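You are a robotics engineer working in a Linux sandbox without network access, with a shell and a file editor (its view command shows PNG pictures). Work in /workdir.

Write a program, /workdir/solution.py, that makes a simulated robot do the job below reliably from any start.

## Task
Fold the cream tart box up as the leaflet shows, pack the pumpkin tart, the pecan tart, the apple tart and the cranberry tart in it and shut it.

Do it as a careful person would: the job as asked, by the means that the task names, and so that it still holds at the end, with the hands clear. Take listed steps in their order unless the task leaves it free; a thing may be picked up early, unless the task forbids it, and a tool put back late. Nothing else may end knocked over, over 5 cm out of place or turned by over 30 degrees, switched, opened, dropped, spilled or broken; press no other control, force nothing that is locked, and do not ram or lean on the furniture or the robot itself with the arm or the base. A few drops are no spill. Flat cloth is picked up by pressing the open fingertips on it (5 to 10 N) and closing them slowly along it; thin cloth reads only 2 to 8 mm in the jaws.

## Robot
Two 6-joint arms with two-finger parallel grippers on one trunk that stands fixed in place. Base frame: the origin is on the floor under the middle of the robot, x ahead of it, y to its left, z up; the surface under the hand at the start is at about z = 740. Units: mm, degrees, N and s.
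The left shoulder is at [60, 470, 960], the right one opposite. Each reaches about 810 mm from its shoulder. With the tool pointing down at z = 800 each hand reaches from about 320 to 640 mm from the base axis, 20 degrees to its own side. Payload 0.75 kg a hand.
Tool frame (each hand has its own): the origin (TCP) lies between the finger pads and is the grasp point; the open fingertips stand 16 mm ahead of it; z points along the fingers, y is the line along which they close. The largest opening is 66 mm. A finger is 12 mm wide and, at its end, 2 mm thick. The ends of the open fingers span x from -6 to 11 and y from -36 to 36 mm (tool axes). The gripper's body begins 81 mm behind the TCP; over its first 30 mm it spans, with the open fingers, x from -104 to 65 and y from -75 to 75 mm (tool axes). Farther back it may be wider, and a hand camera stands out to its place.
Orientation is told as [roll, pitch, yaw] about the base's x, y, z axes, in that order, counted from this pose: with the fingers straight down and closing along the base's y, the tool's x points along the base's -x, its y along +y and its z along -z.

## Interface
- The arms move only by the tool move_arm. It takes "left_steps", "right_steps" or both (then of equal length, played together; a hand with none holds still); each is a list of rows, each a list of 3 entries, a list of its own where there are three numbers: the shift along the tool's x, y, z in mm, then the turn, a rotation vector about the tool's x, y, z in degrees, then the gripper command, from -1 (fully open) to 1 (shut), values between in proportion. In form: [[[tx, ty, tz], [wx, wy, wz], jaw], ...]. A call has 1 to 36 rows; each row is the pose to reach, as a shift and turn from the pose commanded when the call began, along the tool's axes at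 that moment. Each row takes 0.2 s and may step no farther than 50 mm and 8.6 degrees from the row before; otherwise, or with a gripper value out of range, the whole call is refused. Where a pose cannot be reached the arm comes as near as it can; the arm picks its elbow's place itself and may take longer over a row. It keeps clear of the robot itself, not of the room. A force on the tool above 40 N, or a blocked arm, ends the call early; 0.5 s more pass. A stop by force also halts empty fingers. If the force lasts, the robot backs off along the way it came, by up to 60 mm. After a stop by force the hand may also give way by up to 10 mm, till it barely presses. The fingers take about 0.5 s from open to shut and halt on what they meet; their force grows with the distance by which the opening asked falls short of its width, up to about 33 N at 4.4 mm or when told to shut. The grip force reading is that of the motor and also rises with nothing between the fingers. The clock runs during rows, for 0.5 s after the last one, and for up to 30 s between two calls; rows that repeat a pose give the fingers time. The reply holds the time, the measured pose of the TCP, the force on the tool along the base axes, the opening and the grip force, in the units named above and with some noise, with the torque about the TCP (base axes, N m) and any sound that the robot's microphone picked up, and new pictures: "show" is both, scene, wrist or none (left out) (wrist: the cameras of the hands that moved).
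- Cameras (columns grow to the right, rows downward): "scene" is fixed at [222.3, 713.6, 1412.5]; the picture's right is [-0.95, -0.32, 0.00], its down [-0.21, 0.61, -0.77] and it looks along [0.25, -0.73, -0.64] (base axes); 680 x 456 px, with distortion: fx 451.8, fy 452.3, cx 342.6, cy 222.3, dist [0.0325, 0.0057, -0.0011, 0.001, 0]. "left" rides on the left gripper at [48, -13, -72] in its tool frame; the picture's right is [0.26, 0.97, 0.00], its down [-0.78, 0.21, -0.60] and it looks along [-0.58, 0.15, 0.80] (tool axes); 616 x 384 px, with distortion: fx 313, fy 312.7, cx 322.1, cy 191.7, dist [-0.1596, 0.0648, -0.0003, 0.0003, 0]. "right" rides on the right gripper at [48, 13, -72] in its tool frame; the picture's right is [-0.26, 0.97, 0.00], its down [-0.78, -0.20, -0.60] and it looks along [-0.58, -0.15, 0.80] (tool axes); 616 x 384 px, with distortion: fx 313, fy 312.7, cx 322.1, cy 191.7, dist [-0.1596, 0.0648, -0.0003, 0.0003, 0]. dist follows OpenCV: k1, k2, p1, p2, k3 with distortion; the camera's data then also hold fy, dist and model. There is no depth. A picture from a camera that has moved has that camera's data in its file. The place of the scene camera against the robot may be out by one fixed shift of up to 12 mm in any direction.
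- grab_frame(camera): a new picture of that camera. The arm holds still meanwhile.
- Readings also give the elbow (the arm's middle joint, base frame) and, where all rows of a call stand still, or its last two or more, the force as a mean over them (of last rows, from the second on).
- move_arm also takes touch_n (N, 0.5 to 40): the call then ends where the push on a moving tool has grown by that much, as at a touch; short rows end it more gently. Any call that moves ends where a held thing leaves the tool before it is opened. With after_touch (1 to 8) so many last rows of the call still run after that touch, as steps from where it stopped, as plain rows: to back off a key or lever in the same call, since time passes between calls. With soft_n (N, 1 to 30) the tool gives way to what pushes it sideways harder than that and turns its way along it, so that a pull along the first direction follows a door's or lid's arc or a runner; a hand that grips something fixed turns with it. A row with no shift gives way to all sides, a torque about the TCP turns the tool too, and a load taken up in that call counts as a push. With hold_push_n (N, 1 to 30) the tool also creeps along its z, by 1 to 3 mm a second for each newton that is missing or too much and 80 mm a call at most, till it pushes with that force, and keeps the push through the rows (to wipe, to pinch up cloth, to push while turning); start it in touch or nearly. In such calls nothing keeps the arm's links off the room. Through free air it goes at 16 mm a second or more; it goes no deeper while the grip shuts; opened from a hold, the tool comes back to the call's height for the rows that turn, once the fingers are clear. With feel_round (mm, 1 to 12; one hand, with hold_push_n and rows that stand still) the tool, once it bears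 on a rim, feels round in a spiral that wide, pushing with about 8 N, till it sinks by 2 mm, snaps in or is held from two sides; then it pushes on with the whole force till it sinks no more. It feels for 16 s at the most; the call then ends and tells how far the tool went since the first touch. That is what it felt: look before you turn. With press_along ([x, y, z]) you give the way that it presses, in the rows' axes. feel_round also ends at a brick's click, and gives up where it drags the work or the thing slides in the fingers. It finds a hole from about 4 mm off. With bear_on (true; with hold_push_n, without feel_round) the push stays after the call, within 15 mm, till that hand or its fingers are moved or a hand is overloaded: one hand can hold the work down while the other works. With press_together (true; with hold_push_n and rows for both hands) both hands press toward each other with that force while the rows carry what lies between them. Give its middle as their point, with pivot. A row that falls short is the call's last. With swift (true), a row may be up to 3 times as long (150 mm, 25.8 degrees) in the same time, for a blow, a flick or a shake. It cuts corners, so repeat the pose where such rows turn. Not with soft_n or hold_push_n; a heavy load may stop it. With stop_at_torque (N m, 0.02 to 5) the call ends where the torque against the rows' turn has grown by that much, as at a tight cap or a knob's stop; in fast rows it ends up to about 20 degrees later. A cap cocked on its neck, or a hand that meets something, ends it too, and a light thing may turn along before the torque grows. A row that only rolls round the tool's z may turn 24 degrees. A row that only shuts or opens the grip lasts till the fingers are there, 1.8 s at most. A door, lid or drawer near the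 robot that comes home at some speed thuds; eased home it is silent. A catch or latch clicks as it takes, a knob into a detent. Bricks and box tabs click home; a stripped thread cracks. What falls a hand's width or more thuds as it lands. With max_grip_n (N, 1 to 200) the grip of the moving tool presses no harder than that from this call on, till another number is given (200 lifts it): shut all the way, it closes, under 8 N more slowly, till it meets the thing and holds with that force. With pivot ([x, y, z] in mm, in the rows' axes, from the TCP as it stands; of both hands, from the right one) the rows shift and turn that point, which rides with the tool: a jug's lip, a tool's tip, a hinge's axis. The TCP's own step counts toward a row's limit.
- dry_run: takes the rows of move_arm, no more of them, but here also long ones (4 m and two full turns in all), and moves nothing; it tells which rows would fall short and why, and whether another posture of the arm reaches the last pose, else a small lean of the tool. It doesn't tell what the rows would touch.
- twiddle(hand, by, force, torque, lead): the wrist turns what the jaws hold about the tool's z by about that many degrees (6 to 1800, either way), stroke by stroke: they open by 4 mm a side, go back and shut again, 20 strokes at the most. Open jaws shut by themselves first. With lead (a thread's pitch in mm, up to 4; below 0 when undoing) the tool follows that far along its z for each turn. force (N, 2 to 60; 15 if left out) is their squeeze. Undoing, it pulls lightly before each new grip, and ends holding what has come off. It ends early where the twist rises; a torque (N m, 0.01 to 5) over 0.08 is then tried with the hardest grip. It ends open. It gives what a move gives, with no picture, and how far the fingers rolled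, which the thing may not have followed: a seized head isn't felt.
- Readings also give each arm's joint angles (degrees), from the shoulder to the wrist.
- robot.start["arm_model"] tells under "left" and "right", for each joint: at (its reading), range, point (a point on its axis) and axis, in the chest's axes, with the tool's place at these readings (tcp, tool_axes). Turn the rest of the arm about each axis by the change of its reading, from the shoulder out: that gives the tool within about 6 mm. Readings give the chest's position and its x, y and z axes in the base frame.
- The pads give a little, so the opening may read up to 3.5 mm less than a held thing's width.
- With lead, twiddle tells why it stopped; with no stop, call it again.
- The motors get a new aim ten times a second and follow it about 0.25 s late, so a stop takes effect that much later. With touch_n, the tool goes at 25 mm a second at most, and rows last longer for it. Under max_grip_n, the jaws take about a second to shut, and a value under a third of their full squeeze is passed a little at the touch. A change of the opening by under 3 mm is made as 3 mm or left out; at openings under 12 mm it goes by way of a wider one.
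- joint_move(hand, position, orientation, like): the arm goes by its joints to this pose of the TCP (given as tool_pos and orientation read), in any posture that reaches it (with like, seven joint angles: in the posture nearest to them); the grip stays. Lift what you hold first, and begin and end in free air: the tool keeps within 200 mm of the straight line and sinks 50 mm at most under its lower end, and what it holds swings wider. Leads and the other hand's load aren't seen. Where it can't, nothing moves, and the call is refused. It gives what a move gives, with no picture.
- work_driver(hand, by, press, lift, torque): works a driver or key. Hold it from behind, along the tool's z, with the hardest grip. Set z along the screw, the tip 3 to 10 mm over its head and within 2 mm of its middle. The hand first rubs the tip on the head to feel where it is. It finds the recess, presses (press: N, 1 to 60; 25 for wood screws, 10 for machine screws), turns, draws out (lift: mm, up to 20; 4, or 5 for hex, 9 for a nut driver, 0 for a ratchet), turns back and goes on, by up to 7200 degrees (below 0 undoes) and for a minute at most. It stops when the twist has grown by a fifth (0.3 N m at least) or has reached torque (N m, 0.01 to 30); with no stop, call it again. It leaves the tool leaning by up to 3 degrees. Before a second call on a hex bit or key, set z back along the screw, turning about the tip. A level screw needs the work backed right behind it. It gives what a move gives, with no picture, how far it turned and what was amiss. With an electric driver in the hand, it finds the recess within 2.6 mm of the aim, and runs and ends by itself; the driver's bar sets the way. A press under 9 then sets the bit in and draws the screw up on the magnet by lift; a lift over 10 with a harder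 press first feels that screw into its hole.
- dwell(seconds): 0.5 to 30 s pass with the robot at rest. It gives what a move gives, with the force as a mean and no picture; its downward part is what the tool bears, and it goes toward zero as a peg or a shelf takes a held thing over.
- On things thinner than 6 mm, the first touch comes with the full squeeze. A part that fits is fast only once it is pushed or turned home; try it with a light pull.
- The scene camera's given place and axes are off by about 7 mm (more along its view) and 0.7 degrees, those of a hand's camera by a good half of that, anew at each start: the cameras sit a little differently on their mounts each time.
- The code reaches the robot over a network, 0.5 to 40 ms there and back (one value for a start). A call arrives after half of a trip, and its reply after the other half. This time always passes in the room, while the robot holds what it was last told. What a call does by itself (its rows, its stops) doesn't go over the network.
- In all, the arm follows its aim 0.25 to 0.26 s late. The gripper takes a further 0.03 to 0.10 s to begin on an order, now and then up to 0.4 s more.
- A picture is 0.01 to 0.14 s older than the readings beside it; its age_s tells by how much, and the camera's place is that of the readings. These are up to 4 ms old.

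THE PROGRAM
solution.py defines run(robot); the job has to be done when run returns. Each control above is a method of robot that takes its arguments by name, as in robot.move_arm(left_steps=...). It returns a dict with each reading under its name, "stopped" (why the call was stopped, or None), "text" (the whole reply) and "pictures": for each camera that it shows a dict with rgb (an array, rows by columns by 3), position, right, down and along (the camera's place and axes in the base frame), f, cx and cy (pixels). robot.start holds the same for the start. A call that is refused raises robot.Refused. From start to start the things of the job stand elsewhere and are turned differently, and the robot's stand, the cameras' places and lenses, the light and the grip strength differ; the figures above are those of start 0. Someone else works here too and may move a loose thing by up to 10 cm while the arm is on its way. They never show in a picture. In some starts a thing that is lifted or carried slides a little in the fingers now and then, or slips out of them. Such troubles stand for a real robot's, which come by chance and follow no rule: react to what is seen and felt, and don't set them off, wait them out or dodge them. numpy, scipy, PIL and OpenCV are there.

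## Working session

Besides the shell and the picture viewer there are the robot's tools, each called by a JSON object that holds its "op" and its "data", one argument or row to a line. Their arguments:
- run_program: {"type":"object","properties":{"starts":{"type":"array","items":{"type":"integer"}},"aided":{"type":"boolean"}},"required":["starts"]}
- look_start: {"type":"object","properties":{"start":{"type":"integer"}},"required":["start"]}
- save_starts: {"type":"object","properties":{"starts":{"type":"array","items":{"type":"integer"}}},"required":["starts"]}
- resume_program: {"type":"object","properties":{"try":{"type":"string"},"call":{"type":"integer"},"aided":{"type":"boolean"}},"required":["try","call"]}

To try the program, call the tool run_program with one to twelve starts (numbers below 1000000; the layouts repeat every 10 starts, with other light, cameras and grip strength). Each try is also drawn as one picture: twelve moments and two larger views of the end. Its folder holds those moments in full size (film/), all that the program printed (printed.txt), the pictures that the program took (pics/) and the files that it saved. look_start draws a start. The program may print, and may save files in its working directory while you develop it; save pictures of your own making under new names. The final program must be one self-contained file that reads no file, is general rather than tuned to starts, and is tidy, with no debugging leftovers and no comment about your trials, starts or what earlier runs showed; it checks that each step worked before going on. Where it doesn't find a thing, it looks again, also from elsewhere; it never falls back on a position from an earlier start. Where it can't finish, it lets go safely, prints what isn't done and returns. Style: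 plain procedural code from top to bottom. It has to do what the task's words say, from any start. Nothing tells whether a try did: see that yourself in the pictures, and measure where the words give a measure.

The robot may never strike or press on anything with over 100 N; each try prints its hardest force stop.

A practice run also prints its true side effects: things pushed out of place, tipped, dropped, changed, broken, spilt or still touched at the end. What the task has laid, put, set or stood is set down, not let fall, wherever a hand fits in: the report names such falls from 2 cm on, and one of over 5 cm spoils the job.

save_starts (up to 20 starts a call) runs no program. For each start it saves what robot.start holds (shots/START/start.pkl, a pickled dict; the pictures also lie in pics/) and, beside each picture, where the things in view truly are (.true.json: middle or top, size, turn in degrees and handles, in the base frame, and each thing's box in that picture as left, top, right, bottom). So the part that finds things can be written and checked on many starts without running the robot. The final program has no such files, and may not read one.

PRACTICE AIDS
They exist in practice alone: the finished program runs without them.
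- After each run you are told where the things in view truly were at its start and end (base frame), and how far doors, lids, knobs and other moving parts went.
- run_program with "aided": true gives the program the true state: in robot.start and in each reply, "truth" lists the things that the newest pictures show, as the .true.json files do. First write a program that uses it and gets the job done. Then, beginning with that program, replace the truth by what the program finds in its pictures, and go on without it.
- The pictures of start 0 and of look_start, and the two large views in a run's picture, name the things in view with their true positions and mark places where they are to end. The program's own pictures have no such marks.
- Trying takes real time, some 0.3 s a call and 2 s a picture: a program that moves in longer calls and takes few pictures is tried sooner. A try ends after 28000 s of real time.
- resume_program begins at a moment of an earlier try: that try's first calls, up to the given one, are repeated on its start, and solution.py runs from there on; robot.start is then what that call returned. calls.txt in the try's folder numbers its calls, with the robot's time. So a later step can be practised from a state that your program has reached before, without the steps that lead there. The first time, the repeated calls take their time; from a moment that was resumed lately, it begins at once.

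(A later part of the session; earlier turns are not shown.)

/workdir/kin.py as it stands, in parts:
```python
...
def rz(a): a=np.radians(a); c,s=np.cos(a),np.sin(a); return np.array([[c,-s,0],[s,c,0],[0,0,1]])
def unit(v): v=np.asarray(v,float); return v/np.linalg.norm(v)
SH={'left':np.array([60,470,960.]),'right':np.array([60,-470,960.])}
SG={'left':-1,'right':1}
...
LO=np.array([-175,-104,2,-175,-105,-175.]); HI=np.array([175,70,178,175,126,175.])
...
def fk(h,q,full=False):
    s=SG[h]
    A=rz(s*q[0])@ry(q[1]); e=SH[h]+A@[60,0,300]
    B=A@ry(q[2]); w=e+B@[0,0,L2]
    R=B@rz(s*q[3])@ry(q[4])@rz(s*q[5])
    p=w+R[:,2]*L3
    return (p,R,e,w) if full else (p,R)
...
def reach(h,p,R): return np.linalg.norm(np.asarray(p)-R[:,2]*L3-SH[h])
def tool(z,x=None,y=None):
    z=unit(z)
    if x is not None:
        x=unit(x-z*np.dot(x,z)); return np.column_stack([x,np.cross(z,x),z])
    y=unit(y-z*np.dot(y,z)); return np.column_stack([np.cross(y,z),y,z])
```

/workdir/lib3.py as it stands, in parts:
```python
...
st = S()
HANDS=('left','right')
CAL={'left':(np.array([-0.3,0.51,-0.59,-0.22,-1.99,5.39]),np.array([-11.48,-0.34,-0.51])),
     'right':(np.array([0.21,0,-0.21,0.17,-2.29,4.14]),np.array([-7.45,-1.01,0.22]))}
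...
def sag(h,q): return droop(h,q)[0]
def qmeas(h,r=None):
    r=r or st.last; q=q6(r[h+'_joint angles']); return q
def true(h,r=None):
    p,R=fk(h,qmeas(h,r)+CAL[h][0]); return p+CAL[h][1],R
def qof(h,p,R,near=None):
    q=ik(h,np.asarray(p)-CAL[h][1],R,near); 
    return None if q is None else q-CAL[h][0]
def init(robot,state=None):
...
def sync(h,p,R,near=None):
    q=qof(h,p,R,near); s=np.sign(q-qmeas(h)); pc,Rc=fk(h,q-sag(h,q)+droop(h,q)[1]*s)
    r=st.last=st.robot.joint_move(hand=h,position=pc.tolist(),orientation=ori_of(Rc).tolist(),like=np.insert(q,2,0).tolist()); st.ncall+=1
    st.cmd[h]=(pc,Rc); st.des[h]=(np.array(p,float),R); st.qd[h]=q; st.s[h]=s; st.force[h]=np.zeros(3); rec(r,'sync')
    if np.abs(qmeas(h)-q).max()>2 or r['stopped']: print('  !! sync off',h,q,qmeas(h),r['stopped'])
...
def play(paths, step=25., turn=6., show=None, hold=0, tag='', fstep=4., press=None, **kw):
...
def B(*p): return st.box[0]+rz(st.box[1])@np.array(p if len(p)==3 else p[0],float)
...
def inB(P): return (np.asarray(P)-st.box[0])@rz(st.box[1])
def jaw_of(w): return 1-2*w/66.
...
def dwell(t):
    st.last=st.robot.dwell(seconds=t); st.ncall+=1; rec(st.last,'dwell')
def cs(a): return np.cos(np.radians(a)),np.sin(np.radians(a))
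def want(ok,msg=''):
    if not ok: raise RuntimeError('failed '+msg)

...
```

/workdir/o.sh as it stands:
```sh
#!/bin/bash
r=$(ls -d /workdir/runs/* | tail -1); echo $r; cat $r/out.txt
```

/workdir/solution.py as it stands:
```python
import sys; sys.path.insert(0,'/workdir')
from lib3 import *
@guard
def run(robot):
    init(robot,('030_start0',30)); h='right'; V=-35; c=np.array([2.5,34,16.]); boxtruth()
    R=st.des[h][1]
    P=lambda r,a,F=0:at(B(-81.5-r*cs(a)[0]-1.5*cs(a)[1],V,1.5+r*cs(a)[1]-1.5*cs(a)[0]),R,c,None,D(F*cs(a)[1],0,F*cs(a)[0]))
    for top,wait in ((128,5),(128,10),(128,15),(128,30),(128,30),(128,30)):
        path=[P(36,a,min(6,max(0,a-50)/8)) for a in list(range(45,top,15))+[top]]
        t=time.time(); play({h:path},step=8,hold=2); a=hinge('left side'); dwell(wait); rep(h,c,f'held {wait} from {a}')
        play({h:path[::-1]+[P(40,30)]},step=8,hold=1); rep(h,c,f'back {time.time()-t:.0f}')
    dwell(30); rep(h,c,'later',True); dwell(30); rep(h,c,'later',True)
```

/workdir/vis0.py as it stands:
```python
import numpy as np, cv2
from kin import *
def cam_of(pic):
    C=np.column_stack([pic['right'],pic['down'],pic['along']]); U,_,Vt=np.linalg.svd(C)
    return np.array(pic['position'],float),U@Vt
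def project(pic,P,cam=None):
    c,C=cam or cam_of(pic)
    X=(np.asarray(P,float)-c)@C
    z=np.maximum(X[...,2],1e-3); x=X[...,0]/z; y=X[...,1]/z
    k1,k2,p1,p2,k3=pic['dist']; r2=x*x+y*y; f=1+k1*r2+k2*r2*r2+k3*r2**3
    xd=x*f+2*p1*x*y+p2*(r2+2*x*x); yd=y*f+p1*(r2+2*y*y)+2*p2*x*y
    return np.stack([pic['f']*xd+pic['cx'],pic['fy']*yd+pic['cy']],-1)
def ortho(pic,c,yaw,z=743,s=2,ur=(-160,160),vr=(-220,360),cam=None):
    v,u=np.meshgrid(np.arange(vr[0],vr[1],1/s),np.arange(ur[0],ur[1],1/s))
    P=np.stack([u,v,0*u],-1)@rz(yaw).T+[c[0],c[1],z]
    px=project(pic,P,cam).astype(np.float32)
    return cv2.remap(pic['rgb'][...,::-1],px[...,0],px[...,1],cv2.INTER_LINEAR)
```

View /workdir/v/a.png

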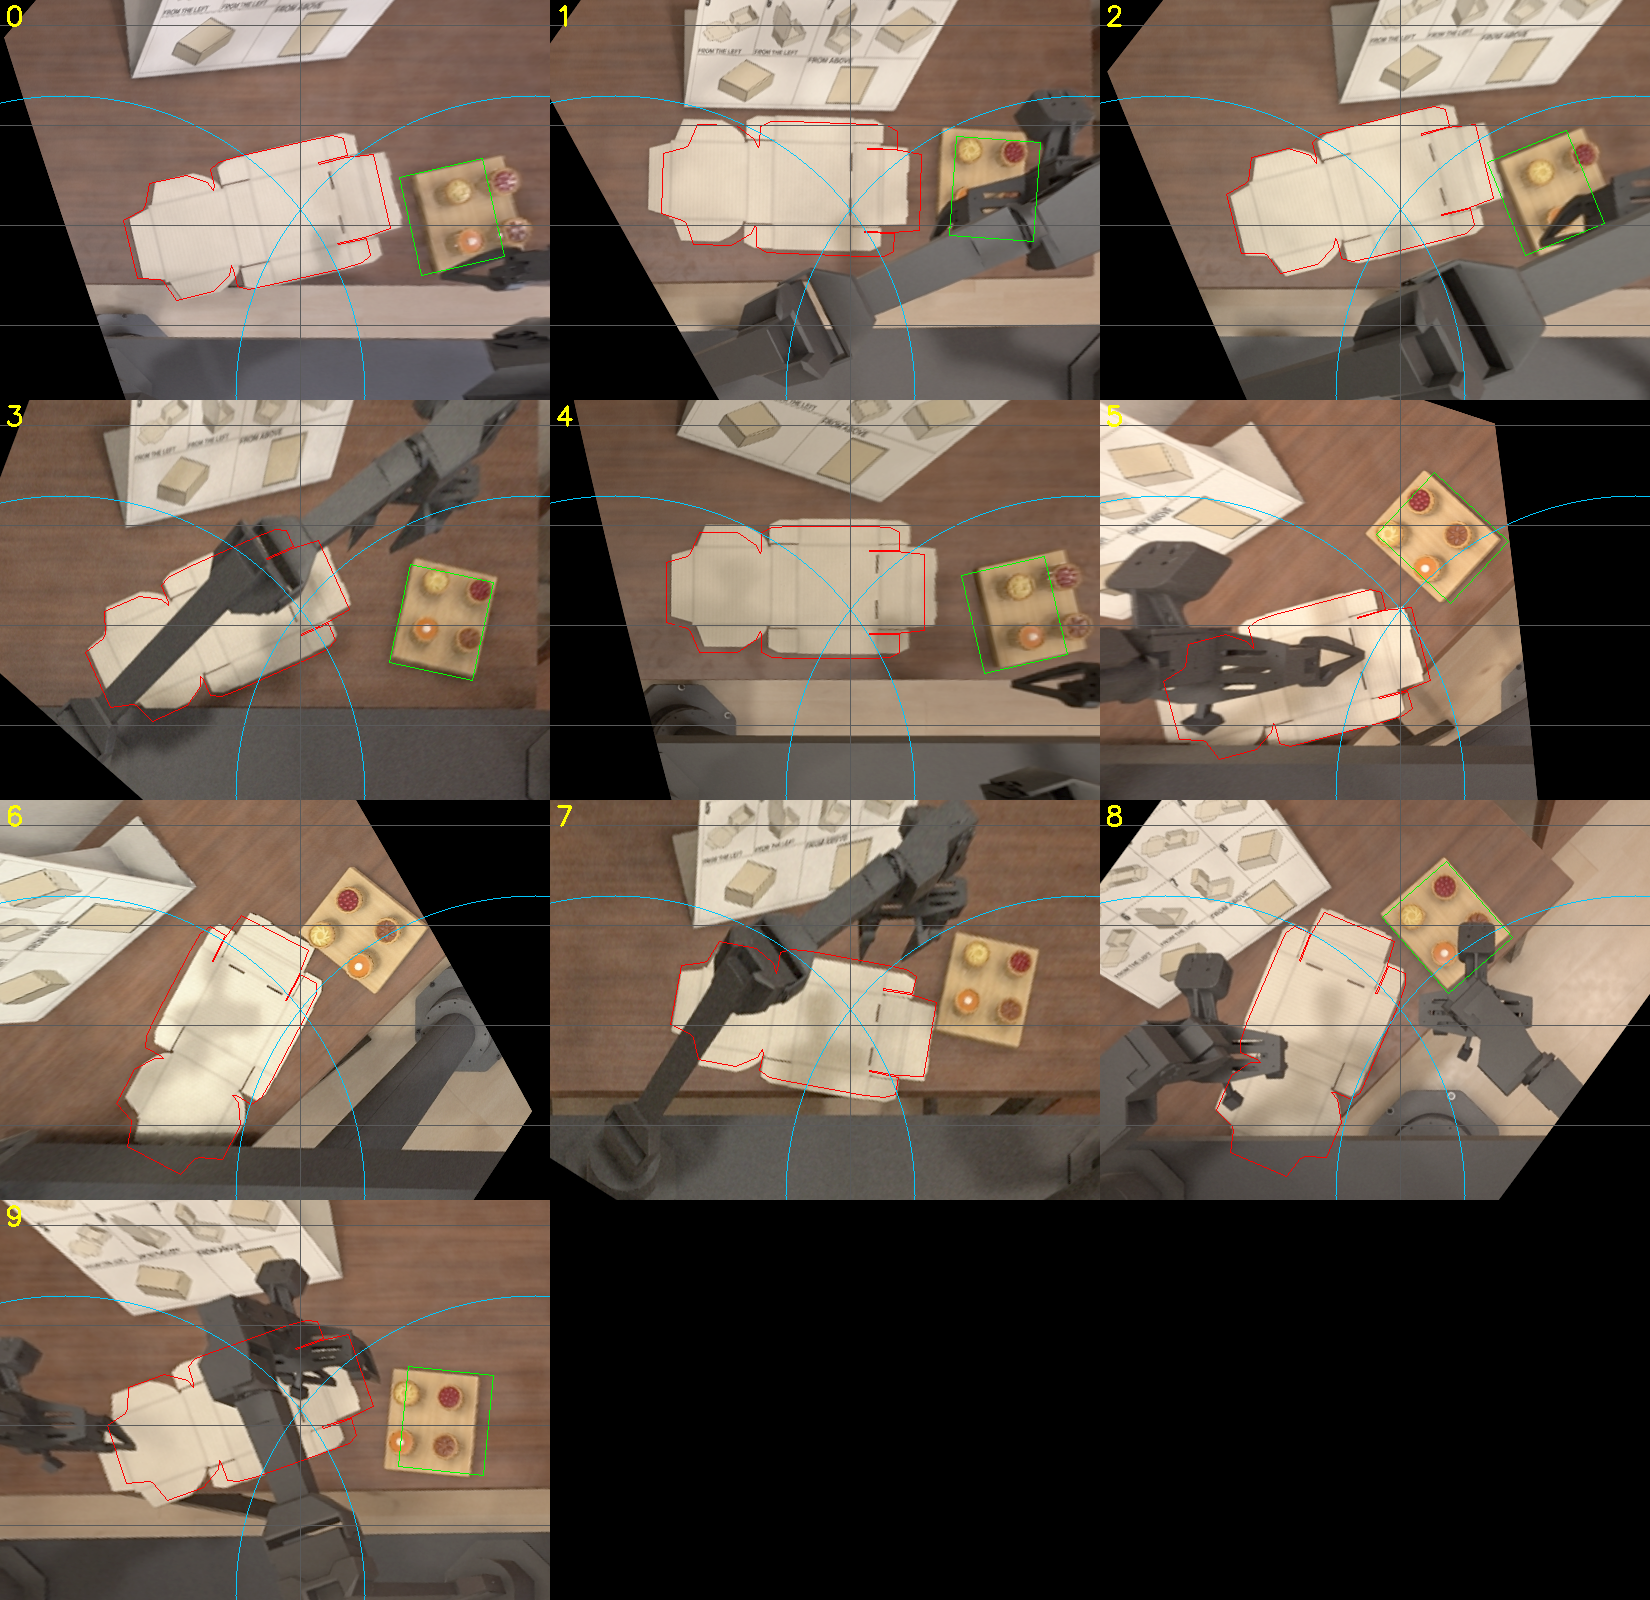

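```bash
cd /workdir; cat runs/029_start0/solution.py; tail -5 runs/032_start0/calls.txt; cat runs/032_start0/out.txt | tail -4; python - <<'E'
import pickle
L=pickle.load(open('runs/032_start0/log.pkl','rb'))
print(L[-1]['n'],L[-1]['text'][:1500]); print([t['name'] for t in L[-1]['truth']]); print(L[-1].keys())
E
```

```text
import sys; sys.path.insert(0,'/workdir')
from lib3 import *
@guard
def run(robot):
    init(robot)
    sync('left',*at(B(0,200,150),tool(D(0,-.3,-.9),x=D(0,1,0)),[0,0,16])[:2])
    h='right'; V=-50; first=True
    for tilt,N,turn in ((2.7,6,3),(2.7,9,8),(3.5,6,8)):
        boxtruth(); print(tilt,N,turn)
        Rt=lambda th:tool(D(cs(th)[1],0,-cs(th)[0]),y=D(-1,0,0))
        W=lambda th,w,z=3,j=None:at(B(-71,V,z),Rt(th),[2.5,-w/2,16],j)
        def say(t): rep(h,np.array([2.5,st.last[h+'_opening']/2,16]),t,True); print('     ',np.round(np.array(st.last[h+'_wrist_torque'])@rz(st.box[1]),2).tolist(),st.last[h+'_opening'],st.last[h+'_finger_force'])
        sync(h,*W(tilt,66,40)[:2])
        play({h:[W(tilt,66,12,-1),W(tilt,66,3)]},step=8); play({h:[W(tilt,66)]},hold=8,press=15); say('press')
        play({h:[W(tilt,61,3,1)]},hold=7,press=15,max_grip_n=N); say('grip')
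        for a in (8,16,32,48):
            play({h:[W(tilt-a,60)]},turn=turn,press=15); say(f'turn {a}')
            if hinge('left side')<a/3: break
        play({h:[(None,None,-1)]},hold=3); say('open')
        play({h:[W(0,66,50)]}); say('away')
        if hinge('left side')>5: break
46 226.2 s move_arm
47 256.7 s dwell
48 260.3 s move_arm
49 290.8 s dwell
50 321.3 s dwell
47 held 30 from 129.8 r -57.4,-38.6,30.3 e 3.1,-3.6,-0.5 F -2,-1,2 LS=132.1
48 back 98 r -116.3,-35.8,20.1 e 0.6,-0.8,-0.1 F 4,4,-3 LS=79.2
49 later r -116.1,-34.3,25.1 e 0.8,0.7,4.9 F 1,1,0 LS=79.2 box [439.0, 28.0, 741.0] y15 t0
50 later r -116.3,-33.1,26.9 e 0.6,1.9,6.7 F -0,0,-0 LS=79.2 box [438.0, 28.0, 741.0] y15 t0
50 time_s: 321.3
left_tool_pos: [448.6, 63.5, 763.1]
left_orientation: [2.3, -38.4, -83.7]
left_force: [0.6, 1.0, 12.1]
left_mean force: [0.96, 0.61, 12.15]
left_wrist_torque: [-0.02, -0.03, 0.02]
left_opening: 0.0
left_finger_force: 23.3
left_joint angles: [37.8, 44.5, 0.0, 90.7, 61.5, 28.3, -96.7]
left_elbow: [260.0, 315.0, 1131.9]
right_tool_pos: [364.6, -36.6, 796.7]
right_orientation: [-29.9, 3.8, 105.6]
right_force: [-0.5, 0.1, -0.4]
right_mean force: [0.45, 0.8, -0.7]
right_wrist_torque: [0.0, 0.02, 0.02]
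right_opening: 65.8
right_finger_force: 0.1
right_joint angles: [63.8, 38.3, 0.0, 90.8, -40.0, 39.6, -14.1]
right_elbow: [162.9, -261.1, 1159.1]
chest position: [-0.2, 0.2, 960.0]
chest axes: [[1.0, 0.0, 0.0002], [0.0, 1.0, 0.0], [-0.0002, 0.0, 1.0]]
['cream tart box', 'cream tart box inside', 'pecan tart', 'apple tart', 'cranberry tart', 'cream tart box left side', 'cream tart box back wall', 'cream tart box left front ear', 'cream tart box right side', 'cream tart box right back ear', 'cream tart box left back ear', 'cream tart box front wall', 'cream tart box right front ear', 'cream tart box inner wall', 'cream tart box lid', 'cream tart box right lid wing']
dict_keys(['stopped', 'text', 'time_s', 'left_tool_pos', 'left_orientation', 'left_force', 'left_mean force', 'left_wrist_torque', 'left_opening', 'left_finger_force', 'left_joint angles', 'left_elbow', 'right_tool_pos', 'right_orientation', 'right_force', 'right_mean force', 'right_wrist_torque', 'right_opening', 'right_finger_force', 'right_joint angles', 'right_elbow', 'chest position', 'chest axes', 'truth', 'pictures', 'tag', 'n', 'st', 'state'])
```

```bash
cd /workdir; cat > geo.py <<'E'
import numpy as np
from kin import *
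TABLE=740.; Z=np.array([0,0,1.])
def _panels():
    P={'floor':(None,(0,0),(0,1),[(-81.5,-81.5),(81.5,-81.5),(81.5,81.5),(-81.5,81.5)])}
    sym=lambda pts:pts+[(-u,v) for u,v in pts[::-1]]
    P['front wall']=('floor',(0,-81.5),(0,-1),sym([(82.7,-81.5),(82.7,-132.5)]))
    P['wall top']=('front wall',(0,-132.5),(0,-1),sym([(78.5,-132.5),(78.5,-138.7)]))
    P['inner wall']=('wall top',(0,-138.7),(0,-1),sym([(78.5,-138.7),(75.6,-187.2)]))
    P['back wall']=('floor',(0,81.5),(0,1),sym([(81.4,81.5),(81.4,134)]))
    P['lid']=('back wall',(0,134),(0,1),sym([(77.7,134),(77.7,286)]))
    P['lid flap']=('lid',(0,286),(0,1),sym([(72.5,286),(60.5,328.9)]))
    for s,n in ((-1,'left'),(1,'right')):
        P[n+' side']=('floor',(s*81.5,0),(s,0),[(s*81.5,-78),(s*132.2,-78),(s*132.2,78),(s*81.5,78)])
        for t,m in ((-1,'front'),(1,'back')):
            P[f'{n} {m} ear']=(n+' side',(s*107,t*78),(0,t),[(s*u,t*v) for u,v in ((84.5,78),(130.3,78),(130.3,117.1),(120.3,137.2),(84.5,137.2))])
        P[n+' lid wing']=('lid',(s*77.7,215),(s,0),[(s*u,v) for u,v in ((77.7,139.5),(85.8,141.6),(94.9,147.6),(106.3,161.2),(119.8,186.2),(119.9,262.7),(77.7,279.4))])
    return {k:(p,np.array([*h,0.]),np.array([*o,0.]),np.array([(u,v,0.) for u,v in poly])) for k,(p,h,o,poly) in P.items()}
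PANELS=_panels()
def turn(axis,deg):
    x,y,z=axis; K=np.array([[0,-z,y],[z,0,-x],[-y,x,0]]); a=np.radians(deg)
    return np.eye(3)+np.sin(a)*K+(1-np.cos(a))*K@K
def fold(box,ang):
    """rigid map (R,t) from flat blank coordinates to the world for every panel; box=(x,y,yaw)"""
    T={}
    for n,(par,h,o,poly) in PANELS.items():
        if par is None: T[n]=(rz(box[2]),np.array([box[0],box[1],TABLE+1.5])); continue
        R,t=T[par]; Q=turn(np.cross(o,Z),ang.get(n,0.)); T[n]=(R@Q,t+R@(h-Q@h))
    return T
def solid(R,t,lo,hi):
    lo,hi=np.array(lo,float),np.array(hi,float); return R,t+R@((lo+hi)/2),(hi-lo)/2
def panel_solids(T,skip=()):
    return [solid(*T[n],poly.min(0)-1.5*Z,poly.max(0)+1.5*Z) for n,(_,_,_,poly) in PANELS.items() if n not in skip]
def gap(P,solids):
    if not solids: return 1e3
    R,c,h=(np.array(a) for a in zip(*solids))
    d=np.abs(np.einsum('sij,spi->spj',R,P[None]-c[:,None]))-h[:,None]
    return (np.linalg.norm(np.maximum(d,0),axis=2)+np.minimum(d.max(2),0)).min()
PARTS=[((-20,-76,-97),(20,76,-71)),((-32,-36,-200),(32,36,-95)),((-112,-22,-135),(-20,22,-88))]
def parts(h):
    s=SG[h]; return PARTS+[((20,s*13-22,-100),(65,s*13+22,-68))]
def _shell(lo,hi,step=22):
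    g=[np.linspace(a,b,int(np.ceil((b-a)/step))+1) for a,b in zip(lo,hi)]
    P=np.stack(np.meshgrid(*g),-1).reshape(-1,3)
    return P[((P==lo)|(P==hi)).sum(1)>=2]
BODY={h:np.vstack([_shell(*b) for b in parts(h)]) for h in SH}
DEPTH=np.array([0,2,4,7,10,14,18,23,28,34,40,50,60,72,85.])
def finger(w,side):
    d=DEPTH; e=np.minimum(d,45); xs=(-3-.31*e,8+.22*e)
    return np.vstack([np.column_stack([x,side*y,16-d]) for x,y in ((xs[0],w/2+0*d),(xs[1],w/2+0*d),(xs[0],w/2+2+.38*e),(xs[1],w/2+2+.38*e))])
def fingers(w): return np.vstack([finger(w,1),finger(w,-1)])
def hand_solids(h,p,R,w):
    S=[solid(R,p,*b) for b in parts(h)]
    for s in (-1,1):
        for d0,d1 in ((0,15),(15,35),(35,87)):
            e=min(d1,45); ys=sorted((s*w/2,s*(w/2+2+.38*e))); S.append(solid(R,p,(-3-.31*e,ys[0],16-d1),(8+.22*e,ys[1],16-d0)))
    return S
PLATFORM=solid(np.eye(3),np.zeros(3),(-300,-900,795),(190,900,832))
E
cat > lib4.py <<'E'
from lib3 import *
import lib3, itertools
from geo import *
OTHER={'left':'right','right':'left'}
SHORT=lambda n:''.join(w[0] for w in n.split()).upper()
def start(robot,state=None,ang=None):
    init(robot,state); st.ang=dict(ang or {}); st.pose=np.array([*st.box[0][:2],st.box[1]]); st.solids=[PLATFORM]; st.tilt=0; st.things={}
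    if state:
        for d in pickle.load(open(f'/workdir/runs/{state[0]}/log.pkl','rb')):
            if d['n']<=state[1]: see(d)
    else: see(robot.start)
    see()
def see(r=None):
    for t in (r or st.last).get('truth') or []:
        st.things[t['name']]=t
        if 'now' in t: st.ang[t['name'][15:]]=t['now']
        if t['name']=='cream tart box': st.pose=np.array([*t['centre'][:2],t['yaw']],float); st.tilt=t['tilt']
    st.box=(np.array([*st.pose[:2],TABLE]),st.pose[2])
def say(tag,h=None,only=None):
    see(); s=''
    if h:
        p,R=true(h); pd,Rd=st.des[h]; f=lambda v,k=0:','.join(f'{x:.{k}f}' for x in v)
        s=f"{h[0]} tip {f(inB(p+R[:,2]*16))} e {f((p+R[:,2]*16-pd-Rd[:,2]*16)@rz(st.pose[2]),1)} F {f(np.array(st.last[h+'_force'])@rz(st.pose[2]))} w{st.last[h+'_opening']:.0f}"
    now={t['name'][15:] for t in st.last.get('truth') or []}
    print(st.ncall,f"{st.last['time_s']:.0f}s",tag,s,'|',' '.join(f"{SHORT(n)}={a:.0f}{'' if n in now else '?'}" for n,a in st.ang.items() if abs(a)>1 and (only is None or SHORT(n) in only.split())),'| %.0f,%.0f,%.0f'%tuple(st.pose),f't{st.tilt}' if st.tilt else '')
def arm_margin(h,p,R,near=None):
    q=qof(h,p,R,near)
    if q is None: return -100-reach(h,p,R)+600,None
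    return min(603-reach(h,p-CAL[h][1],R),3*(np.minimum(q-LO,HI-q).min()-1),1.5*(abs(q[4])-12)),q
def judge(h,way,others=(),floor=True):
    """way: [(p,R,w,solids for fingers, solids for body)] -> least margin in mm"""
    m=30.; q=None
    for p,R,w,Sf,Sb in way:
        a,q2=arm_margin(h,p,R,q); m=min(m,a)
        if q2 is None: return m
        if q is not None and np.abs(q2-q).max()>100: return -50
        q=q2
    if m<0: return m
    for p,R,w,Sf,Sb in way:
        Pb=BODY[h]@R.T+p; Pf=fingers(w)@R.T+p
        m=min(m,Pb[:,2].min()-TABLE,gap(Pb,Sb+st.solids),gap(Pf,st.solids),2*gap(Pf,Sf),gap(np.vstack([Pb,Pf]),list(others))-8)
        if m<-5: break
    return m
def best(options,tag=''):
    """options: iterable of (cost, label, hand, way, others)"""
    top=None
    for cost,label,h,way,others in sorted(options,key=lambda o:o[0]):
        if top and 30-cost<=top[0]: break
        m=judge(h,way,others)
        if top is None or m-cost>top[0]: top=(m-cost,m,label,h,way)
    print('   plan',tag,top[3],top[2],f'margin {top[1]:.0f}')
    if top[1]<0: raise RuntimeError('no plan '+tag)
    return top[2:]
def swept(h,way): return [s for p,R,w,*_ in way for s in hand_solids(h,p,R,w)]
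def hinge_frame(name,ang=None):
    par,h,o,poly=PANELS[name]; R,t=fold(st.pose,ang or st.ang)[par]
    return t+R@h,R@o,R@np.cross(o,Z),R[:,2]
def across(o,a,n,out,along,flip):
    """tool pointing along -n, closing across the hinge; body leaning outward and along the hinge; returns R and the side of the outer finger"""
    R=tool(-n,y=o*flip); R=turn(o,along)@R
    return turn(a,-out)@R
def rest_on(R,w,side,P):
    """TCP that puts the lowest corner of this fingertip at height P[2], with the tip's middle over P"""
    F=finger(w,side) if side else fingers(w); F=F[F[:,2]==16]@R.T
    mid=R@[2.5,side*w/2,16]; return np.array([P[0]-mid[0],P[1]-mid[1],P[2]-F[:,2].min()])
def touch(name,ang,flat,R,w,side,face=-1):
    """TCP with this finger against a face of the panel (-1: outer), its tip near the flat point"""
    Q,t=fold(st.pose,ang)[name]; poly=PANELS[name][3]
    F=(finger(w,side) if side else fingers(w))-[2.5,side*w/2,16]
    F=np.vstack([F,(F[1:]+F[:-1])[np.diff(F[:,2])<0]/2])
    L=F@R.T@Q+[*flat,0]; inside=((L[:,:2]>=poly.min(0)[:2]-.5)&(L[:,:2]<=poly.max(0)[:2]+.5)).all(1)
    lift=1.5-(face*L[inside,2]).min()
    return t+Q@[*flat,face*lift]-R@[2.5,side*w/2,16]
def rise(h,z=TABLE+110,back=0):
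    p,R=st.des[h]; p=p-R[:,2]*back; up=max(0,z-(p+R[:,2]*16)[2])
    for k in (0,.2,.4,.7,1):
        q=p+Z*up+k*up*unit((SH[h]-p)*[1,1,0])
        if arm_margin(h,q,R,st.qd[h])[0]>0: break
    play({h:[(p,R,None,[0,0,0]),(q,R)]},step=35)
def above(h,p,R,z=TABLE+110):
    up=max(0,z-(p+R[:,2]*16)[2])
    for k in (0,.2,.4,.7,1):
        q=p+Z*up+k*up*unit((SH[h]-p)*[1,1,0])
        if arm_margin(h,q,R)[0]>3: break
    return q
def park(h):
    s=-SG[h]; sync(h,np.array([360,s*330,960.]),tool([.3,-.2*s,-1],x=[-1,.5*s,0]))
def enter(h,p,R,w,z=TABLE+110):
    sync(h,above(h,p,R,z),R)
    play({h:[(None,None,jaw_of(w)),(p+Z*15,R)]},step=35)
def plan_hold(h,way_of_other,spots,skip=()):
    T=fold(st.pose,st.ang); S=panel_solids(T,('floor',)+tuple(skip)); others=swept(OTHER[h],way_of_other); opts=[]
    for k,(u,v) in enumerate(spots):
        P=B(u,v,3); az0=np.degrees(np.arctan2(*(SH[h]-P)[1::-1]))
        for daz in (0,-25,25,-50,50):
            for lean in (10,20,30,38,45):
                for roll in (0,-40,40,90,-90):
                    d=rz(az0+daz)[:,0]; z=-Z*cs(lean)[0]-d*cs(lean)[1]; R=tool(z,x=d)@rz(roll)
                    opts.append((2*k+abs(daz)/25+lean/10+abs(roll)/40,(u,v,daz,lean,roll),h,[(rest_on(R,0,0,P),R,0,S,S)],others))
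    return best(opts,'hold')[2][0][:2]
def hold(h,p,R,N=20):
    enter(h,p,R,0); play({h:[(p+Z,R)]},step=8,hold=7,press=N,bear_on=True); st.held=h
def let_go(h):
    p,R=true(h); st.cmd[h]=fk(h,qmeas(h)-sag(h,qmeas(h))); st.des[h]=(p,R); st.qd[h]=qmeas(h)
    rise(h,TABLE+125)
def pick(name,width,spots,hands=HANDS,top=34,tilt=2.7,N=6):
    c,o,a,n=hinge_frame(name); opts=[]
    S=panel_solids(fold(st.pose,st.ang)); Sf=panel_solids(fold(st.pose,st.ang),[k for k in PANELS if abs(fold(st.pose,st.ang)[k][0][2,2])>.97])
    for h,(k,s),along,flip in itertools.product(hands,enumerate(spots),(0,-10,10,-20,20,-30,30),(1,-1)):
        P=c+a*s+o*(width-62)+Z*1.5; way=[]
        for out,w in ((tilt,66),(tilt,60),(tilt-top/2,58),(tilt-top,56)):
            R=across(o,a,n,out,along,flip); way.append((rest_on(R,w,-flip,P),R,w,Sf,S))
        opts.append((2*k+abs(along)/3,(s,along,flip),h,way,()))
    label,h,way=best(opts,'pick '+name)
    enter(h,*way[0][:3]); play({h:[way[0][:2]]},step=8,hold=8,press=15); say('press',h)
    play({h:[(*way[1][:2],1)]},hold=7,press=15,max_grip_n=N); say('grip',h)
    play({h:[way[2][:2],way[3][:2]]},turn=3,hold=3,press=15); say('turn',h)
    play({h:[(None,None,-1)]},hold=2,max_grip_n=200); let_go(h); say('picked')
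    return h
def plan_side(name,top,hands=HANDS):
    c,o,a,n=hinge_frame(name); sg=PANELS[name][2][0]; opts=[]
    fam=[k for k in PANELS if k==name or PANELS[k][0]==name]
    for h,v,out,along,flip in itertools.product(hands,(-40,40),(30,25),(0,-12,12,-24,24,-36,36),(1,-1)):
        R=across(o,a,n,out,along,flip); way=[]
        for th,r in ((0,60),(0,45),(22,42),(35,39),(50,37),(65,36),(80,36),(95,36),(110,36),(122,36),(top,36)):
            ang={**st.ang,name:max(th,st.ang[name])}; T=fold(st.pose,ang)
            p=touch(name,ang,(sg*(81.5+r),v),R,66,flip) if th else rest_on(R,66,flip,B(sg*(81.5+r),v,.5))
            Sf=panel_solids(T,fam+['floor','front wall','back wall']); way.append((p,R,66,Sf,panel_solids(T),T[name][0][:,2]*min(6.5,th/8)))
        opts.append((abs(along)/6+(30-out),(v,out,along,flip),h,[w[:5] for w in way],()))
        st.extra[(h,v,out,along,flip)]=way
    label,h,way=best(opts,'fold '+name)
    return h,label,st.extra[(h,*label)]
st.extra={}
def fold_side(name,top=132,hands=HANDS):
    see(); h,label,way=plan_side(name,top,hands); g=OTHER[h]; sg=PANELS[name][2][0]; v=-np.sign(label[0])
    hold(g,*plan_hold(g,way,[(sg*25,v*35),(sg*10,v*45),(-sg*10,v*50),(-sg*30,v*50)])); say('hold',g)
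    h,label,way=plan_side(name,top,[h])
    enter(h,*way[0][:3]); play({h:[w[:2] for w in way[:2]]},step=6,hold=1); say('under',h)
    play({h:[(*w[:2],None,w[5]) for w in way[2:]]},step=8,hold=2); say('over',h)
    dwell(8); say('held',h)
    play({h:[(*w[:2],None,w[5]*.3) for w in way[-2:3:-1]]},step=14); rise(h); say('rest',h)
    return g
def plan_ear(name,top,hands=HANDS):
    _,hp,o,_=PANELS[name]; opts=[]; a0=st.ang.get(name,0)
    for h in hands:
      P=hinge_frame(name)[0]; az0=np.degrees(np.arctan2(*(SH[h]-P)[1::-1]))
      for daz,lean,roll in itertools.product((0,-25,25,-50,50),(0,10,20,30,38),(0,-45,45,90,-90)):
        if lean==0 and daz: continue
        d=rz(az0+daz)[:,0]; R=tool(-Z*cs(lean)[0]-d*cs(lean)[1],x=d)@rz(roll); way=[]
        for th in [a0-22]+list(np.linspace(a0+10,top,8)):
            ang={**st.ang,name:th}; T=fold(st.pose,ang)
            p=touch(name,ang,(np.sign(hp[0])*112,o[1]*(78+40)),R,0,0)
            way.append((p,R,0,panel_solids(T,[name]),panel_solids(T),T[name][0][:,2]*np.clip(th/35,0,3)))
        opts.append((abs(daz)/25+lean/5+abs(roll)/45,(daz,lean,roll),h,[w[:5] for w in way],())); st.extra[(h,daz,lean,roll)]=way
    label,h,way=best(opts,'fold '+name)
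    return h,st.extra[(h,*label)]
def do_ear(h,way,wait=3):
    enter(h,*way[0][:3]); play({h:[way[0][:2]]+[(*w[:2],None,w[5]) for w in way[1:]]},step=10,hold=2); say('over',h)
    dwell(wait); play({h:[(*w[:2],None,w[5]*0) for w in way[-2:3:-1]]},step=14); rise(h); say('rest',h)
def carry(name,goal,hands=HANDS,spots=(0,-40,40),depth=28):
    """grip a raised wall and move the box to the goal pose"""
    see(); par,hp,o,poly=PANELS[name]; here=st.pose.copy(); opts=[]
    for h,(k,s),along,flip in itertools.product(hands,enumerate(spots),(0,-12,12,-24,24,-36,36),(1,-1)):
        way=[]
        for f in (0,.5,1):
            T=fold(here+f*(np.array(goal)-here),st.ang); Q,t=T[name]
            R=turn(Q[:,2],along)@tool(-Q@o,y=flip*Q[:,2]); P=t+Q@(hp+o*(51-depth)+np.cross(o,Z)*s)
            way.append((P-R@[2.5,0,16],R,30 if f==0 else 3,panel_solids(T,[k for k in PANELS if k==name or PANELS[k][0]==name]),panel_solids(T)))
        opts.append((k+abs(along)/6,(s,along,flip),h,way,()))
    label,h,way=best(opts,'carry')
    p,R=way[0][:2]; enter(h,p-R[:,2]*25,R,30); play({h:[(p,R)]},step=12); play({h:[(None,None,1)]},hold=1); say('gripped',h)
    play({h:[w[:2] for w in way[1:]]},step=10,turn=3,hold=2); say('moved',h)
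    play({h:[(None,None,jaw_of(30))]},hold=1); rise(h,back=30); say('left')
    return h
E
cat > solution.py <<'E'
import sys; sys.path.insert(0,'/workdir')
from lib4 import *
@guard
def run(robot):
    start(robot,('032_start0',50)); say('start')
    rise('right'); park('right'); let_go('left'); say('up')
    carry('left side',(385,95,15),['left'])
    pick('right side',50.7,(-45,0),['left'])
    g=fold_side('right side'); robot.grab_frame(camera='scene'); st.ncall+=1
E
```

```text
(no output)
```

{"op": "resume_program", "data": {
  "try": "032_start0",
  "call": 50,
  "aided": true
}}

```text
start 0: the program ran to its end; ended at 355 s after 18 calls; force stops 0; side effects: none; picture: runs/033_start0/film.png
truly, at the start (base frame, mm): cream tart box middle [425.0, 19.0, 741.0], turned 13.0 degrees; pumpkin tart middle [360.0, -273.0, 762.0], turned -77.0 degrees; cream tart box inside top [424.0, 21.0, 743.0], turned 13.0 degrees; pecan tart middle [379.0, -356.0, 762.0], turned -37.0 degrees; apple tart middle [454.0, -252.0, 762.0], turned 3.0 degrees; cranberry tart middle [472.0, -335.0, 762.0], turned 43.0 degrees; cream tart box left side middle [321.0, -5.0, 741.0], turned to 0.0 degrees (shut 90.0, open 0.0); cream tart box left front ear middle [345.0, -110.0, 741.0], turned to -0.0 degrees (shut 90.0, open 0.0); cream tart box left back ear middle [296.0, 99.0, 741.0], turned to 0.0 degrees (shut 90.0, open 0.0); cream tart box front wall middle [449.0, -85.0, 741.0], turned to -0.0 degrees (shut 90.0, open 0.0); cream tart box back wall middle [400.0, 124.0, 741.0], turned to -0.0 degrees (shut 90.0, open 0.0); cream tart box wall top middle [456.0, -113.0, 741.0], turned to -0.0 degrees (shut 90.0, open 0.0); cream tart box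 inner wall middle [463.0, -141.0, 741.0], turned to -0.0 degrees (shut 90.0, open 0.0); cream tart box left lid wing middle [282.0, 204.0, 741.0], turned to 0.0 degrees (shut 90.0, open 0.0); serving board middle [416.0, -304.0, 746.0], turned -77.0 degrees; cream tart box right side middle [529.0, 44.0, 741.0], turned to -0.0 degrees (shut 90.0, open 0.0)
truly, at the end (base frame, mm): cream tart box middle [383.0, 89.0, 742.0], turned 15.0 degrees; pumpkin tart middle [360.0, -273.0, 762.0], turned -77.0 degrees; cream tart box inside top [382.0, 91.0, 743.0], turned 15.0 degrees; pecan tart middle [379.0, -356.0, 762.0], turned -37.0 degrees; apple tart middle [454.0, -252.0, 762.0], turned 3.0 degrees; cranberry tart middle [472.0, -335.0, 762.0], turned 43.0 degrees; cream tart box right side middle [486.0, 117.0, 742.0], turned to -0.0 degrees (shut 90.0, open 0.0); cream tart box right back ear middle [459.0, 220.0, 742.0], turned to 0.1 degrees (shut 90.0, open 0.0); cream tart box back wall middle [355.0, 193.0, 742.0], turned to -0.0 degrees (shut 90.0, open 0.0); cream tart box right front ear middle [514.0, 13.0, 742.0], turned to 0.3 degrees (shut 90.0, open 0.0); cream tart box right lid wing middle [422.0, 320.0, 742.0], turned to 0.0 degrees (shut 90.0, open 0.0); cream tart box front wall middle [410.0, -14.0, 742.0], turned to -0.0 degrees (shut 90.0, open 0.0); cream tart box left side middle [299.0, 67.0, 767.0], turned to 78.5 degrees (shut 90.0, open 0.0); cream tart box left back ear middle [272.0, 170.0, 766.0], turned to 0.0 degrees (shut 90.0, open 0.0); serving board middle [416.0, -304.0, 746.0], turned -77.0 degrees; cream tart box lid middle [329.0, 292.0, 742.0], turned to 0.0 degrees (shut 90.0, open 0.0)
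truly, parts that move: cream tart box left side turns from 90 (shut) to 0 (open) degrees: 0 at the start, 0 to 133.4 on the way, 78.5 at the end; cream tart box left front ear turns from 90 (shut) to 0 (open) degrees: -0 at the start, -0 to -0 on the way, -0 at the end; cream tart box left back ear turns from 90 (shut) to 0 (open) degrees: 0 at the start, 0 to 0 on the way, 0 at the end; cream tart box front wall turns from 90 (shut) to 0 (open) degrees: -0 at the start, -0 to 0.3 on the way, -0 at the end; cream tart box back wall turns from 90 (shut) to 0 (open) degrees: -0 at the start, -0.4 to -0 on the way, -0 at the end; cream tart box wall top turns from 90 (shut) to 0 (open) degrees: -0 at the start, -0 to -0 on the way, -0 at the end; cream tart box inner wall turns from 90 (shut) to 0 (open) degrees: -0 at the start, -0 to -0 on the way, 0 at the end; cream tart box left lid wing turns from 90 (shut) to 0 (open) degrees: 0 at the start, 0 to 0 on the way, 0 at the end
```

```bash
cd /workdir; ./o.sh
```

```text
/workdir/runs/033_start0
50 321s start  | LS=79 | 438,28,15 
53 327s up  | LS=79 | 437,29,15 
   plan carry left (-40, -12, 1) margin 26
57 332s gripped l tip -86,-43,23 e 0.6,-0.4,-1.5 F -1,2,1 w2 | LS=79 | 438,29,15 
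58 335s moved l tip -86,-44,24 e 0.5,0.7,-0.6 F 2,-5,-2 w2 | LS=79 | 386,96,14 
60 338s left  | LS=79 | 386,96,14 
   plan pick right side left (-45, 0, 1) margin 30
63 343s press l tip 105,42,0 e 2.6,-1.1,-1.4 F -4,5,15 w65 | LS=79 | 387,96,14 
64 345s grip l tip 111,40,0 e 4.0,-1.5,-1.1 F 3,-3,-1 w40 | LS=79 | 379,95,14 
65 349s turn l tip 99,39,2 e 11.5,-12.6,-16.5 F -7,6,19 w0 | LS=79 | 393,90,13 
67 352s picked  | LS=78 | 383,89,15 
   plan fold right side left (40, 30, -24, 1) margin 30
   plan hold right (np.float64(25.0), np.int64(-35), 25, 30, 90) margin 30
Traceback (most recent call last):
  File "/workdir/lib3.py", line 126, in run
    try: f(robot)
         ~^^^^^^^
  File "solution.py", line 9, in run
    g=fold_side('right side'); robot.grab_frame(camera='scene'); st.ncall+=1
  File "/workdir/lib4.py", line 136, in fold_side
    hold(g,*plan_hold(g,way,[(sg*25,v*35),(sg*10,v*45),(-sg*10,v*50),(-sg*30,v*50)])); say('hold',g)
    ~~~~^^^^^^^^^^^^^^^^^^^^^^^^^^^^^^^^^^^^^^^^^^^^^^^^^^^^^^^^^^^^^^^^^^^^^^^^^^^^^
  File "/workdir/lib4.py", line 102, in hold
    enter(h,p,R,0); play({h:[(p+Z,R)]},step=8,hold=7,press=N,bear_on=True); st.held=h
    ~~~~~^^^^^^^^^
  File "/workdir/lib4.py", line 89, in enter
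    sync(h,above(h,p,R,z),R)
    ~~~~^^^^^^^^^^^^^^^^^^^^
  File "/workdir/lib3.py", line 46, in sync
    r=st.last=st.robot.joint_move(hand=h,position=pc.tolist(),orientation=ori_of(Rc).tolist(),like=np.insert(q,2,0).tolist()); st.ncall+=1
              ~~~~~~~~~~~~~~~~~~~^^^^^^^^^^^^^^^^^^^^^^^^^^^^^^^^^^^^^^^^^^^^^^^^^^^^^^^^^^^^^^^^^^^^^^^^^^^^^^^^^^^^^^^^^^^^
Refused: it found no way there; nothing moved
```

```bash
cd /workdir; python - <<'E'
import pickle,numpy as np
from kin import *
L=pickle.load(open('runs/033_start0/log.pkl','rb'))
for d in L:
    if 61<=d['n']<=65: print(d['n'],np.round(np.array(d['left_wrist_torque'])@rz(14),2),d['left_force'],d.get('left_mean force'),d['left_tool_pos'],d['left_opening'],d['left_finger_force'],[l for l in d['text'].split('\n') if ':' not in l[:25]])
E
python - <<'E'
import re
s=open('/workdir/lib4.py').read()
old=s[s.index("    enter(h,*way[0][:3]); play({h:[way[0][:2]]},step=8,hold=8,press=15); say('press',h)"):s.index("def plan_side")]
new='''    s,along,flip=label; P=c+a*s+o*(width-62)+Z*1.5
    def W(out,w,j=None): R=across(o,a,n,out,along,flip); return rest_on(R,w,-flip,P),R,j
    enter(h,*way[0][:3]); play({h:[(W(tilt,66)[0]+Z*5,None)]},step=8,hold=1); t0=np.dot(st.last[h+'_wrist_torque'],a); lo,hi=None,None
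    for k in range(7):
        play({h:[W(tilt,66)]},step=8,hold=7 if k==0 else 4,press=18); t=np.dot(st.last[h+'_wrist_torque'],a)-t0; say(f'press {tilt:.2f} torque {t:.2f}',h)
        if -.45<t<-.05: break
        if t>-.05: hi=tilt
        else: lo=tilt
        if lo is not None and hi is not None and hi-lo<.45: tilt=lo; break
        tilt=(lo+hi)/2 if lo is not None and hi is not None else tilt+(.7 if hi is None else -.7)
    turnrows=[W(tilt-x,60-4*x/top) for x in np.linspace(0,top,13)[1:]]
    play({h:[W(tilt,66)]*6+[W(tilt,66,1)]+[W(tilt,w) for w in (64,62,60,60,60,60)]+turnrows},hold=5,press=18,max_grip_n=N); say('turn',h)
    play({h:[(None,None,-1)]},hold=2,max_grip_n=200); let_go(h); say('picked')
    return h
'''
s=s.replace(old,new)
s=s.replace('''def enter(h,p,R,w,z=TABLE+110):
    sync(h,above(h,p,R,z),R)
''','''def clear(h,p,R):
    g=OTHER[h]; q0,q1=qmeas(h),qof(h,p,R); S=hand_solids(g,*true(g),66)
    return min(gap(np.vstack([BODY[h],fingers(66)])@Rq.T+pq,S) for pq,Rq in (fk(h,q0+(q1-q0)*f+CAL[h][0]) for f in np.linspace(0,1,7)))
def enter(h,p,R,w,z=TABLE+110):
    if getattr(st,'held',None)!=OTHER[h] and min(clear(h,above(h,p,R,z),R),clear(h,p,R))<30: park(OTHER[h])
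    sync(h,above(h,p,R,z),R)
''')
s=s.replace("def let_go(h):\n","def let_go(h):\n    if getattr(st,'held',None)==h: st.held=None\n")
s=s.replace("def swept(h,way): return [s for p,R,w,*_ in way for s in hand_solids(h,p,R,w)]",
"def swept(h,way): return [s for p,R,w,*_ in way+[(above(h,*x[:2]),*x[1:]) for x in (way[0],way[-1])] for s in hand_solids(h,p,R,w)]")
s=s.replace("hold(g,*plan_hold(g,way,[(sg*25,v*35)","sync(h,above(h,*way[0][:2]),way[0][1]); hold(g,*plan_hold(g,way,[(sg*25,v*35)")
open('/workdir/lib4.py','w').write(s)
E
cat > solution.py <<'E'
import sys; sys.path.insert(0,'/workdir')
from lib4 import *
@guard
def run(robot):
    start(robot,('033_start0',60)); say('start')
    pick('right side',50.7,(-45,0),['left'])
    want(st.ang['right side']>5)
    g=fold_side('right side'); robot.grab_frame(camera='scene'); st.ncall+=1
E
```

```text
61 [-0.06 -0.07  0.  ] [-6.0, 3.2, -0.1] None [480.7, 168.4, 868.4] 29.9 0.1 []
62 [ 0.13  0.01 -0.03] [0.7, -0.1, 1.0] None [480.5, 165.2, 775.9] 65.8 0.0 ["left joints allow a turn about the tool's z of: [120.0, -220.0]"]
63 [ 0.15 -0.48  0.2 ] [-4.8, 3.6, 15.2] [-7.93, 4.91, 19.42] [481.7, 164.4, 759.2] 64.7 0.0 ["left joints allow a turn about the tool's z of: [120.0, -220.0]"]
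64 [0.01 0.01 0.04] [3.9, -1.8, -1.0] [5.51, -2.92, -0.26] [480.1, 164.0, 760.1] 39.5 0.8 ["left joints allow a turn about the tool's z of: [120.0, -220.0]"]
65 [ 0.21 -0.04  0.1 ] [-8.4, 4.3, 19.4] [-6.04, 2.56, 14.71] [480.0, 155.8, 758.7] 0.0 25.7 ["left joints allow a turn about the tool's z of: [180.0, -170.0]"]
```

{"op": "resume_program", "data": {
  "try": "033_start0",
  "call": 60,
  "aided": true
}}

```text
start 0: the program ran to its end; ended at 362 s after 9 calls; force stops 0; side effects: none; picture: runs/034_start0/film.png
truly, at the start (base frame, mm): cream tart box middle [425.0, 19.0, 741.0], turned 13.0 degrees; pumpkin tart middle [360.0, -273.0, 762.0], turned -77.0 degrees; cream tart box inside top [424.0, 21.0, 743.0], turned 13.0 degrees; pecan tart middle [379.0, -356.0, 762.0], turned -37.0 degrees; apple tart middle [454.0, -252.0, 762.0], turned 3.0 degrees; cranberry tart middle [472.0, -335.0, 762.0], turned 43.0 degrees; cream tart box left side middle [321.0, -5.0, 741.0], turned to 0.0 degrees (shut 90.0, open 0.0); cream tart box left front ear middle [345.0, -110.0, 741.0], turned to -0.0 degrees (shut 90.0, open 0.0); cream tart box left back ear middle [296.0, 99.0, 741.0], turned to 0.0 degrees (shut 90.0, open 0.0); cream tart box front wall middle [449.0, -85.0, 741.0], turned to -0.0 degrees (shut 90.0, open 0.0); cream tart box back wall middle [400.0, 124.0, 741.0], turned to -0.0 degrees (shut 90.0, open 0.0); cream tart box wall top middle [456.0, -113.0, 741.0], turned to -0.0 degrees (shut 90.0, open 0.0); cream tart box inner wall middle [463.0, -141.0, 741.0], turned to -0.0 degrees (shut 90.0, open 0.0); cream tart box left lid wing middle [282.0, 204.0, 741.0], turned to 0.0 degrees (shut 90.0, open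 0.0); serving board middle [416.0, -304.0, 746.0], turned -77.0 degrees; cream tart box right side middle [529.0, 44.0, 741.0], turned to -0.0 degrees (shut 90.0, open 0.0)
truly, at the end (base frame, mm): cream tart box middle [390.0, 91.0, 742.0], turned 14.0 degrees; pumpkin tart middle [360.0, -273.0, 762.0], turned -77.0 degrees; cream tart box inside top [390.0, 93.0, 743.0], turned 14.0 degrees; pecan tart middle [379.0, -356.0, 762.0], turned -37.0 degrees; apple tart middle [454.0, -252.0, 762.0], turned 3.0 degrees; cranberry tart middle [472.0, -335.0, 762.0], turned 43.0 degrees; cream tart box right side middle [494.0, 118.0, 742.0], turned to 0.6 degrees (shut 90.0, open 0.0); cream tart box right back ear middle [467.0, 222.0, 742.0], turned to 0.1 degrees (shut 90.0, open 0.0); cream tart box back wall middle [363.0, 195.0, 742.0], turned to 0.0 degrees (shut 90.0, open 0.0); cream tart box right front ear middle [521.0, 14.0, 742.0], turned to 0.3 degrees (shut 90.0, open 0.0); cream tart box left side middle [306.0, 70.0, 767.0], turned to 78.6 degrees (shut 90.0, open 0.0); cream tart box left back ear middle [280.0, 173.0, 766.0], turned to 0.0 degrees (shut 90.0, open 0.0); cream tart box front wall middle [417.0, -12.0, 742.0], turned to 0.2 degrees (shut 90.0, open 0.0); cream tart box right lid wing middle [431.0, 321.0, 742.0], turned to 0.0 degrees (shut 90.0, open 0.0); serving board middle [416.0, -304.0, 746.0], turned -77.0 degrees; cream tart box lid middle [338.0, 294.0, 741.0], turned to -0.0 degrees (shut 90.0, open 0.0)
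truly, parts that move: cream tart box left side turns from 90 (shut) to 0 (open) degrees: 0 at the start, 0 to 79.2 on the way, 78.6 at the end; cream tart box left front ear turns from 90 (shut) to 0 (open) degrees: -0 at the start, -0 to -0 on the way, -0 at the end; cream tart box left back ear turns from 90 (shut) to 0 (open) degrees: 0 at the start, 0 to 0 on the way, 0 at the end; cream tart box front wall turns from 90 (shut) to 0 (open) degrees: -0 at the start, -0 to 0.3 on the way, 0.2 at the end; cream tart box back wall turns from 90 (shut) to 0 (open) degrees: -0 at the start, -0.4 to -0 on the way, 0 at the end; cream tart box wall top turns from 90 (shut) to 0 (open) degrees: -0 at the start, -0 to -0 on the way, -0 at the end; cream tart box inner wall turns from 90 (shut) to 0 (open) degrees: -0 at the start, -0 to -0 on the way, 0 at the end; cream tart box left lid wing turns from 90 (shut) to 0 (open) degrees: 0 at the start, 0 to 0 on the way, 0 at the end
```

```bash
cd /workdir; ./o.sh
```

```text
/workdir/runs/034_start0
60 338s start  | LS=79 | 386,96,14 
   plan pick right side left (-45, 0, 1) margin 30
64 344s press 2.70 torque 0.45 l tip 104,42,-0 e 2.0,-0.8,-1.4 F -7,7,17 w65 | LS=79 | 387,96,14 
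65 346s press 2.00 torque -0.67 l tip 105,40,1 e 5.9,-6.3,-0.6 F -3,5,17 w66 | LS=79 | 391,93,14 
66 347s press 2.35 torque -0.49 l tip 106,41,0 e 6.5,-5.9,-1.3 F -5,8,19 w66 | LS=79 | 391,93,14 
67 359s turn l tip 86,44,10 e 1.9,-5.2,-8.9 F 0,-2,-1 w6 | LS=79 | 397,92,14 
69 362s picked  | LS=79 | 390,91,14 
Traceback (most recent call last):
  File "/workdir/lib3.py", line 126, in run
    try: f(robot)
         ~^^^^^^^
  File "solution.py", line 7, in run
    want(st.ang['right side']>5)
    ~~~~^^^^^^^^^^^^^^^^^^^^^^^^
  File "/workdir/lib3.py", line 138, in want
    if not ok: raise RuntimeError('failed '+msg)
               ^^^^^^^^^^^^^^^^^^^^^^^^^^^^^^^^^
RuntimeError: failed 
```

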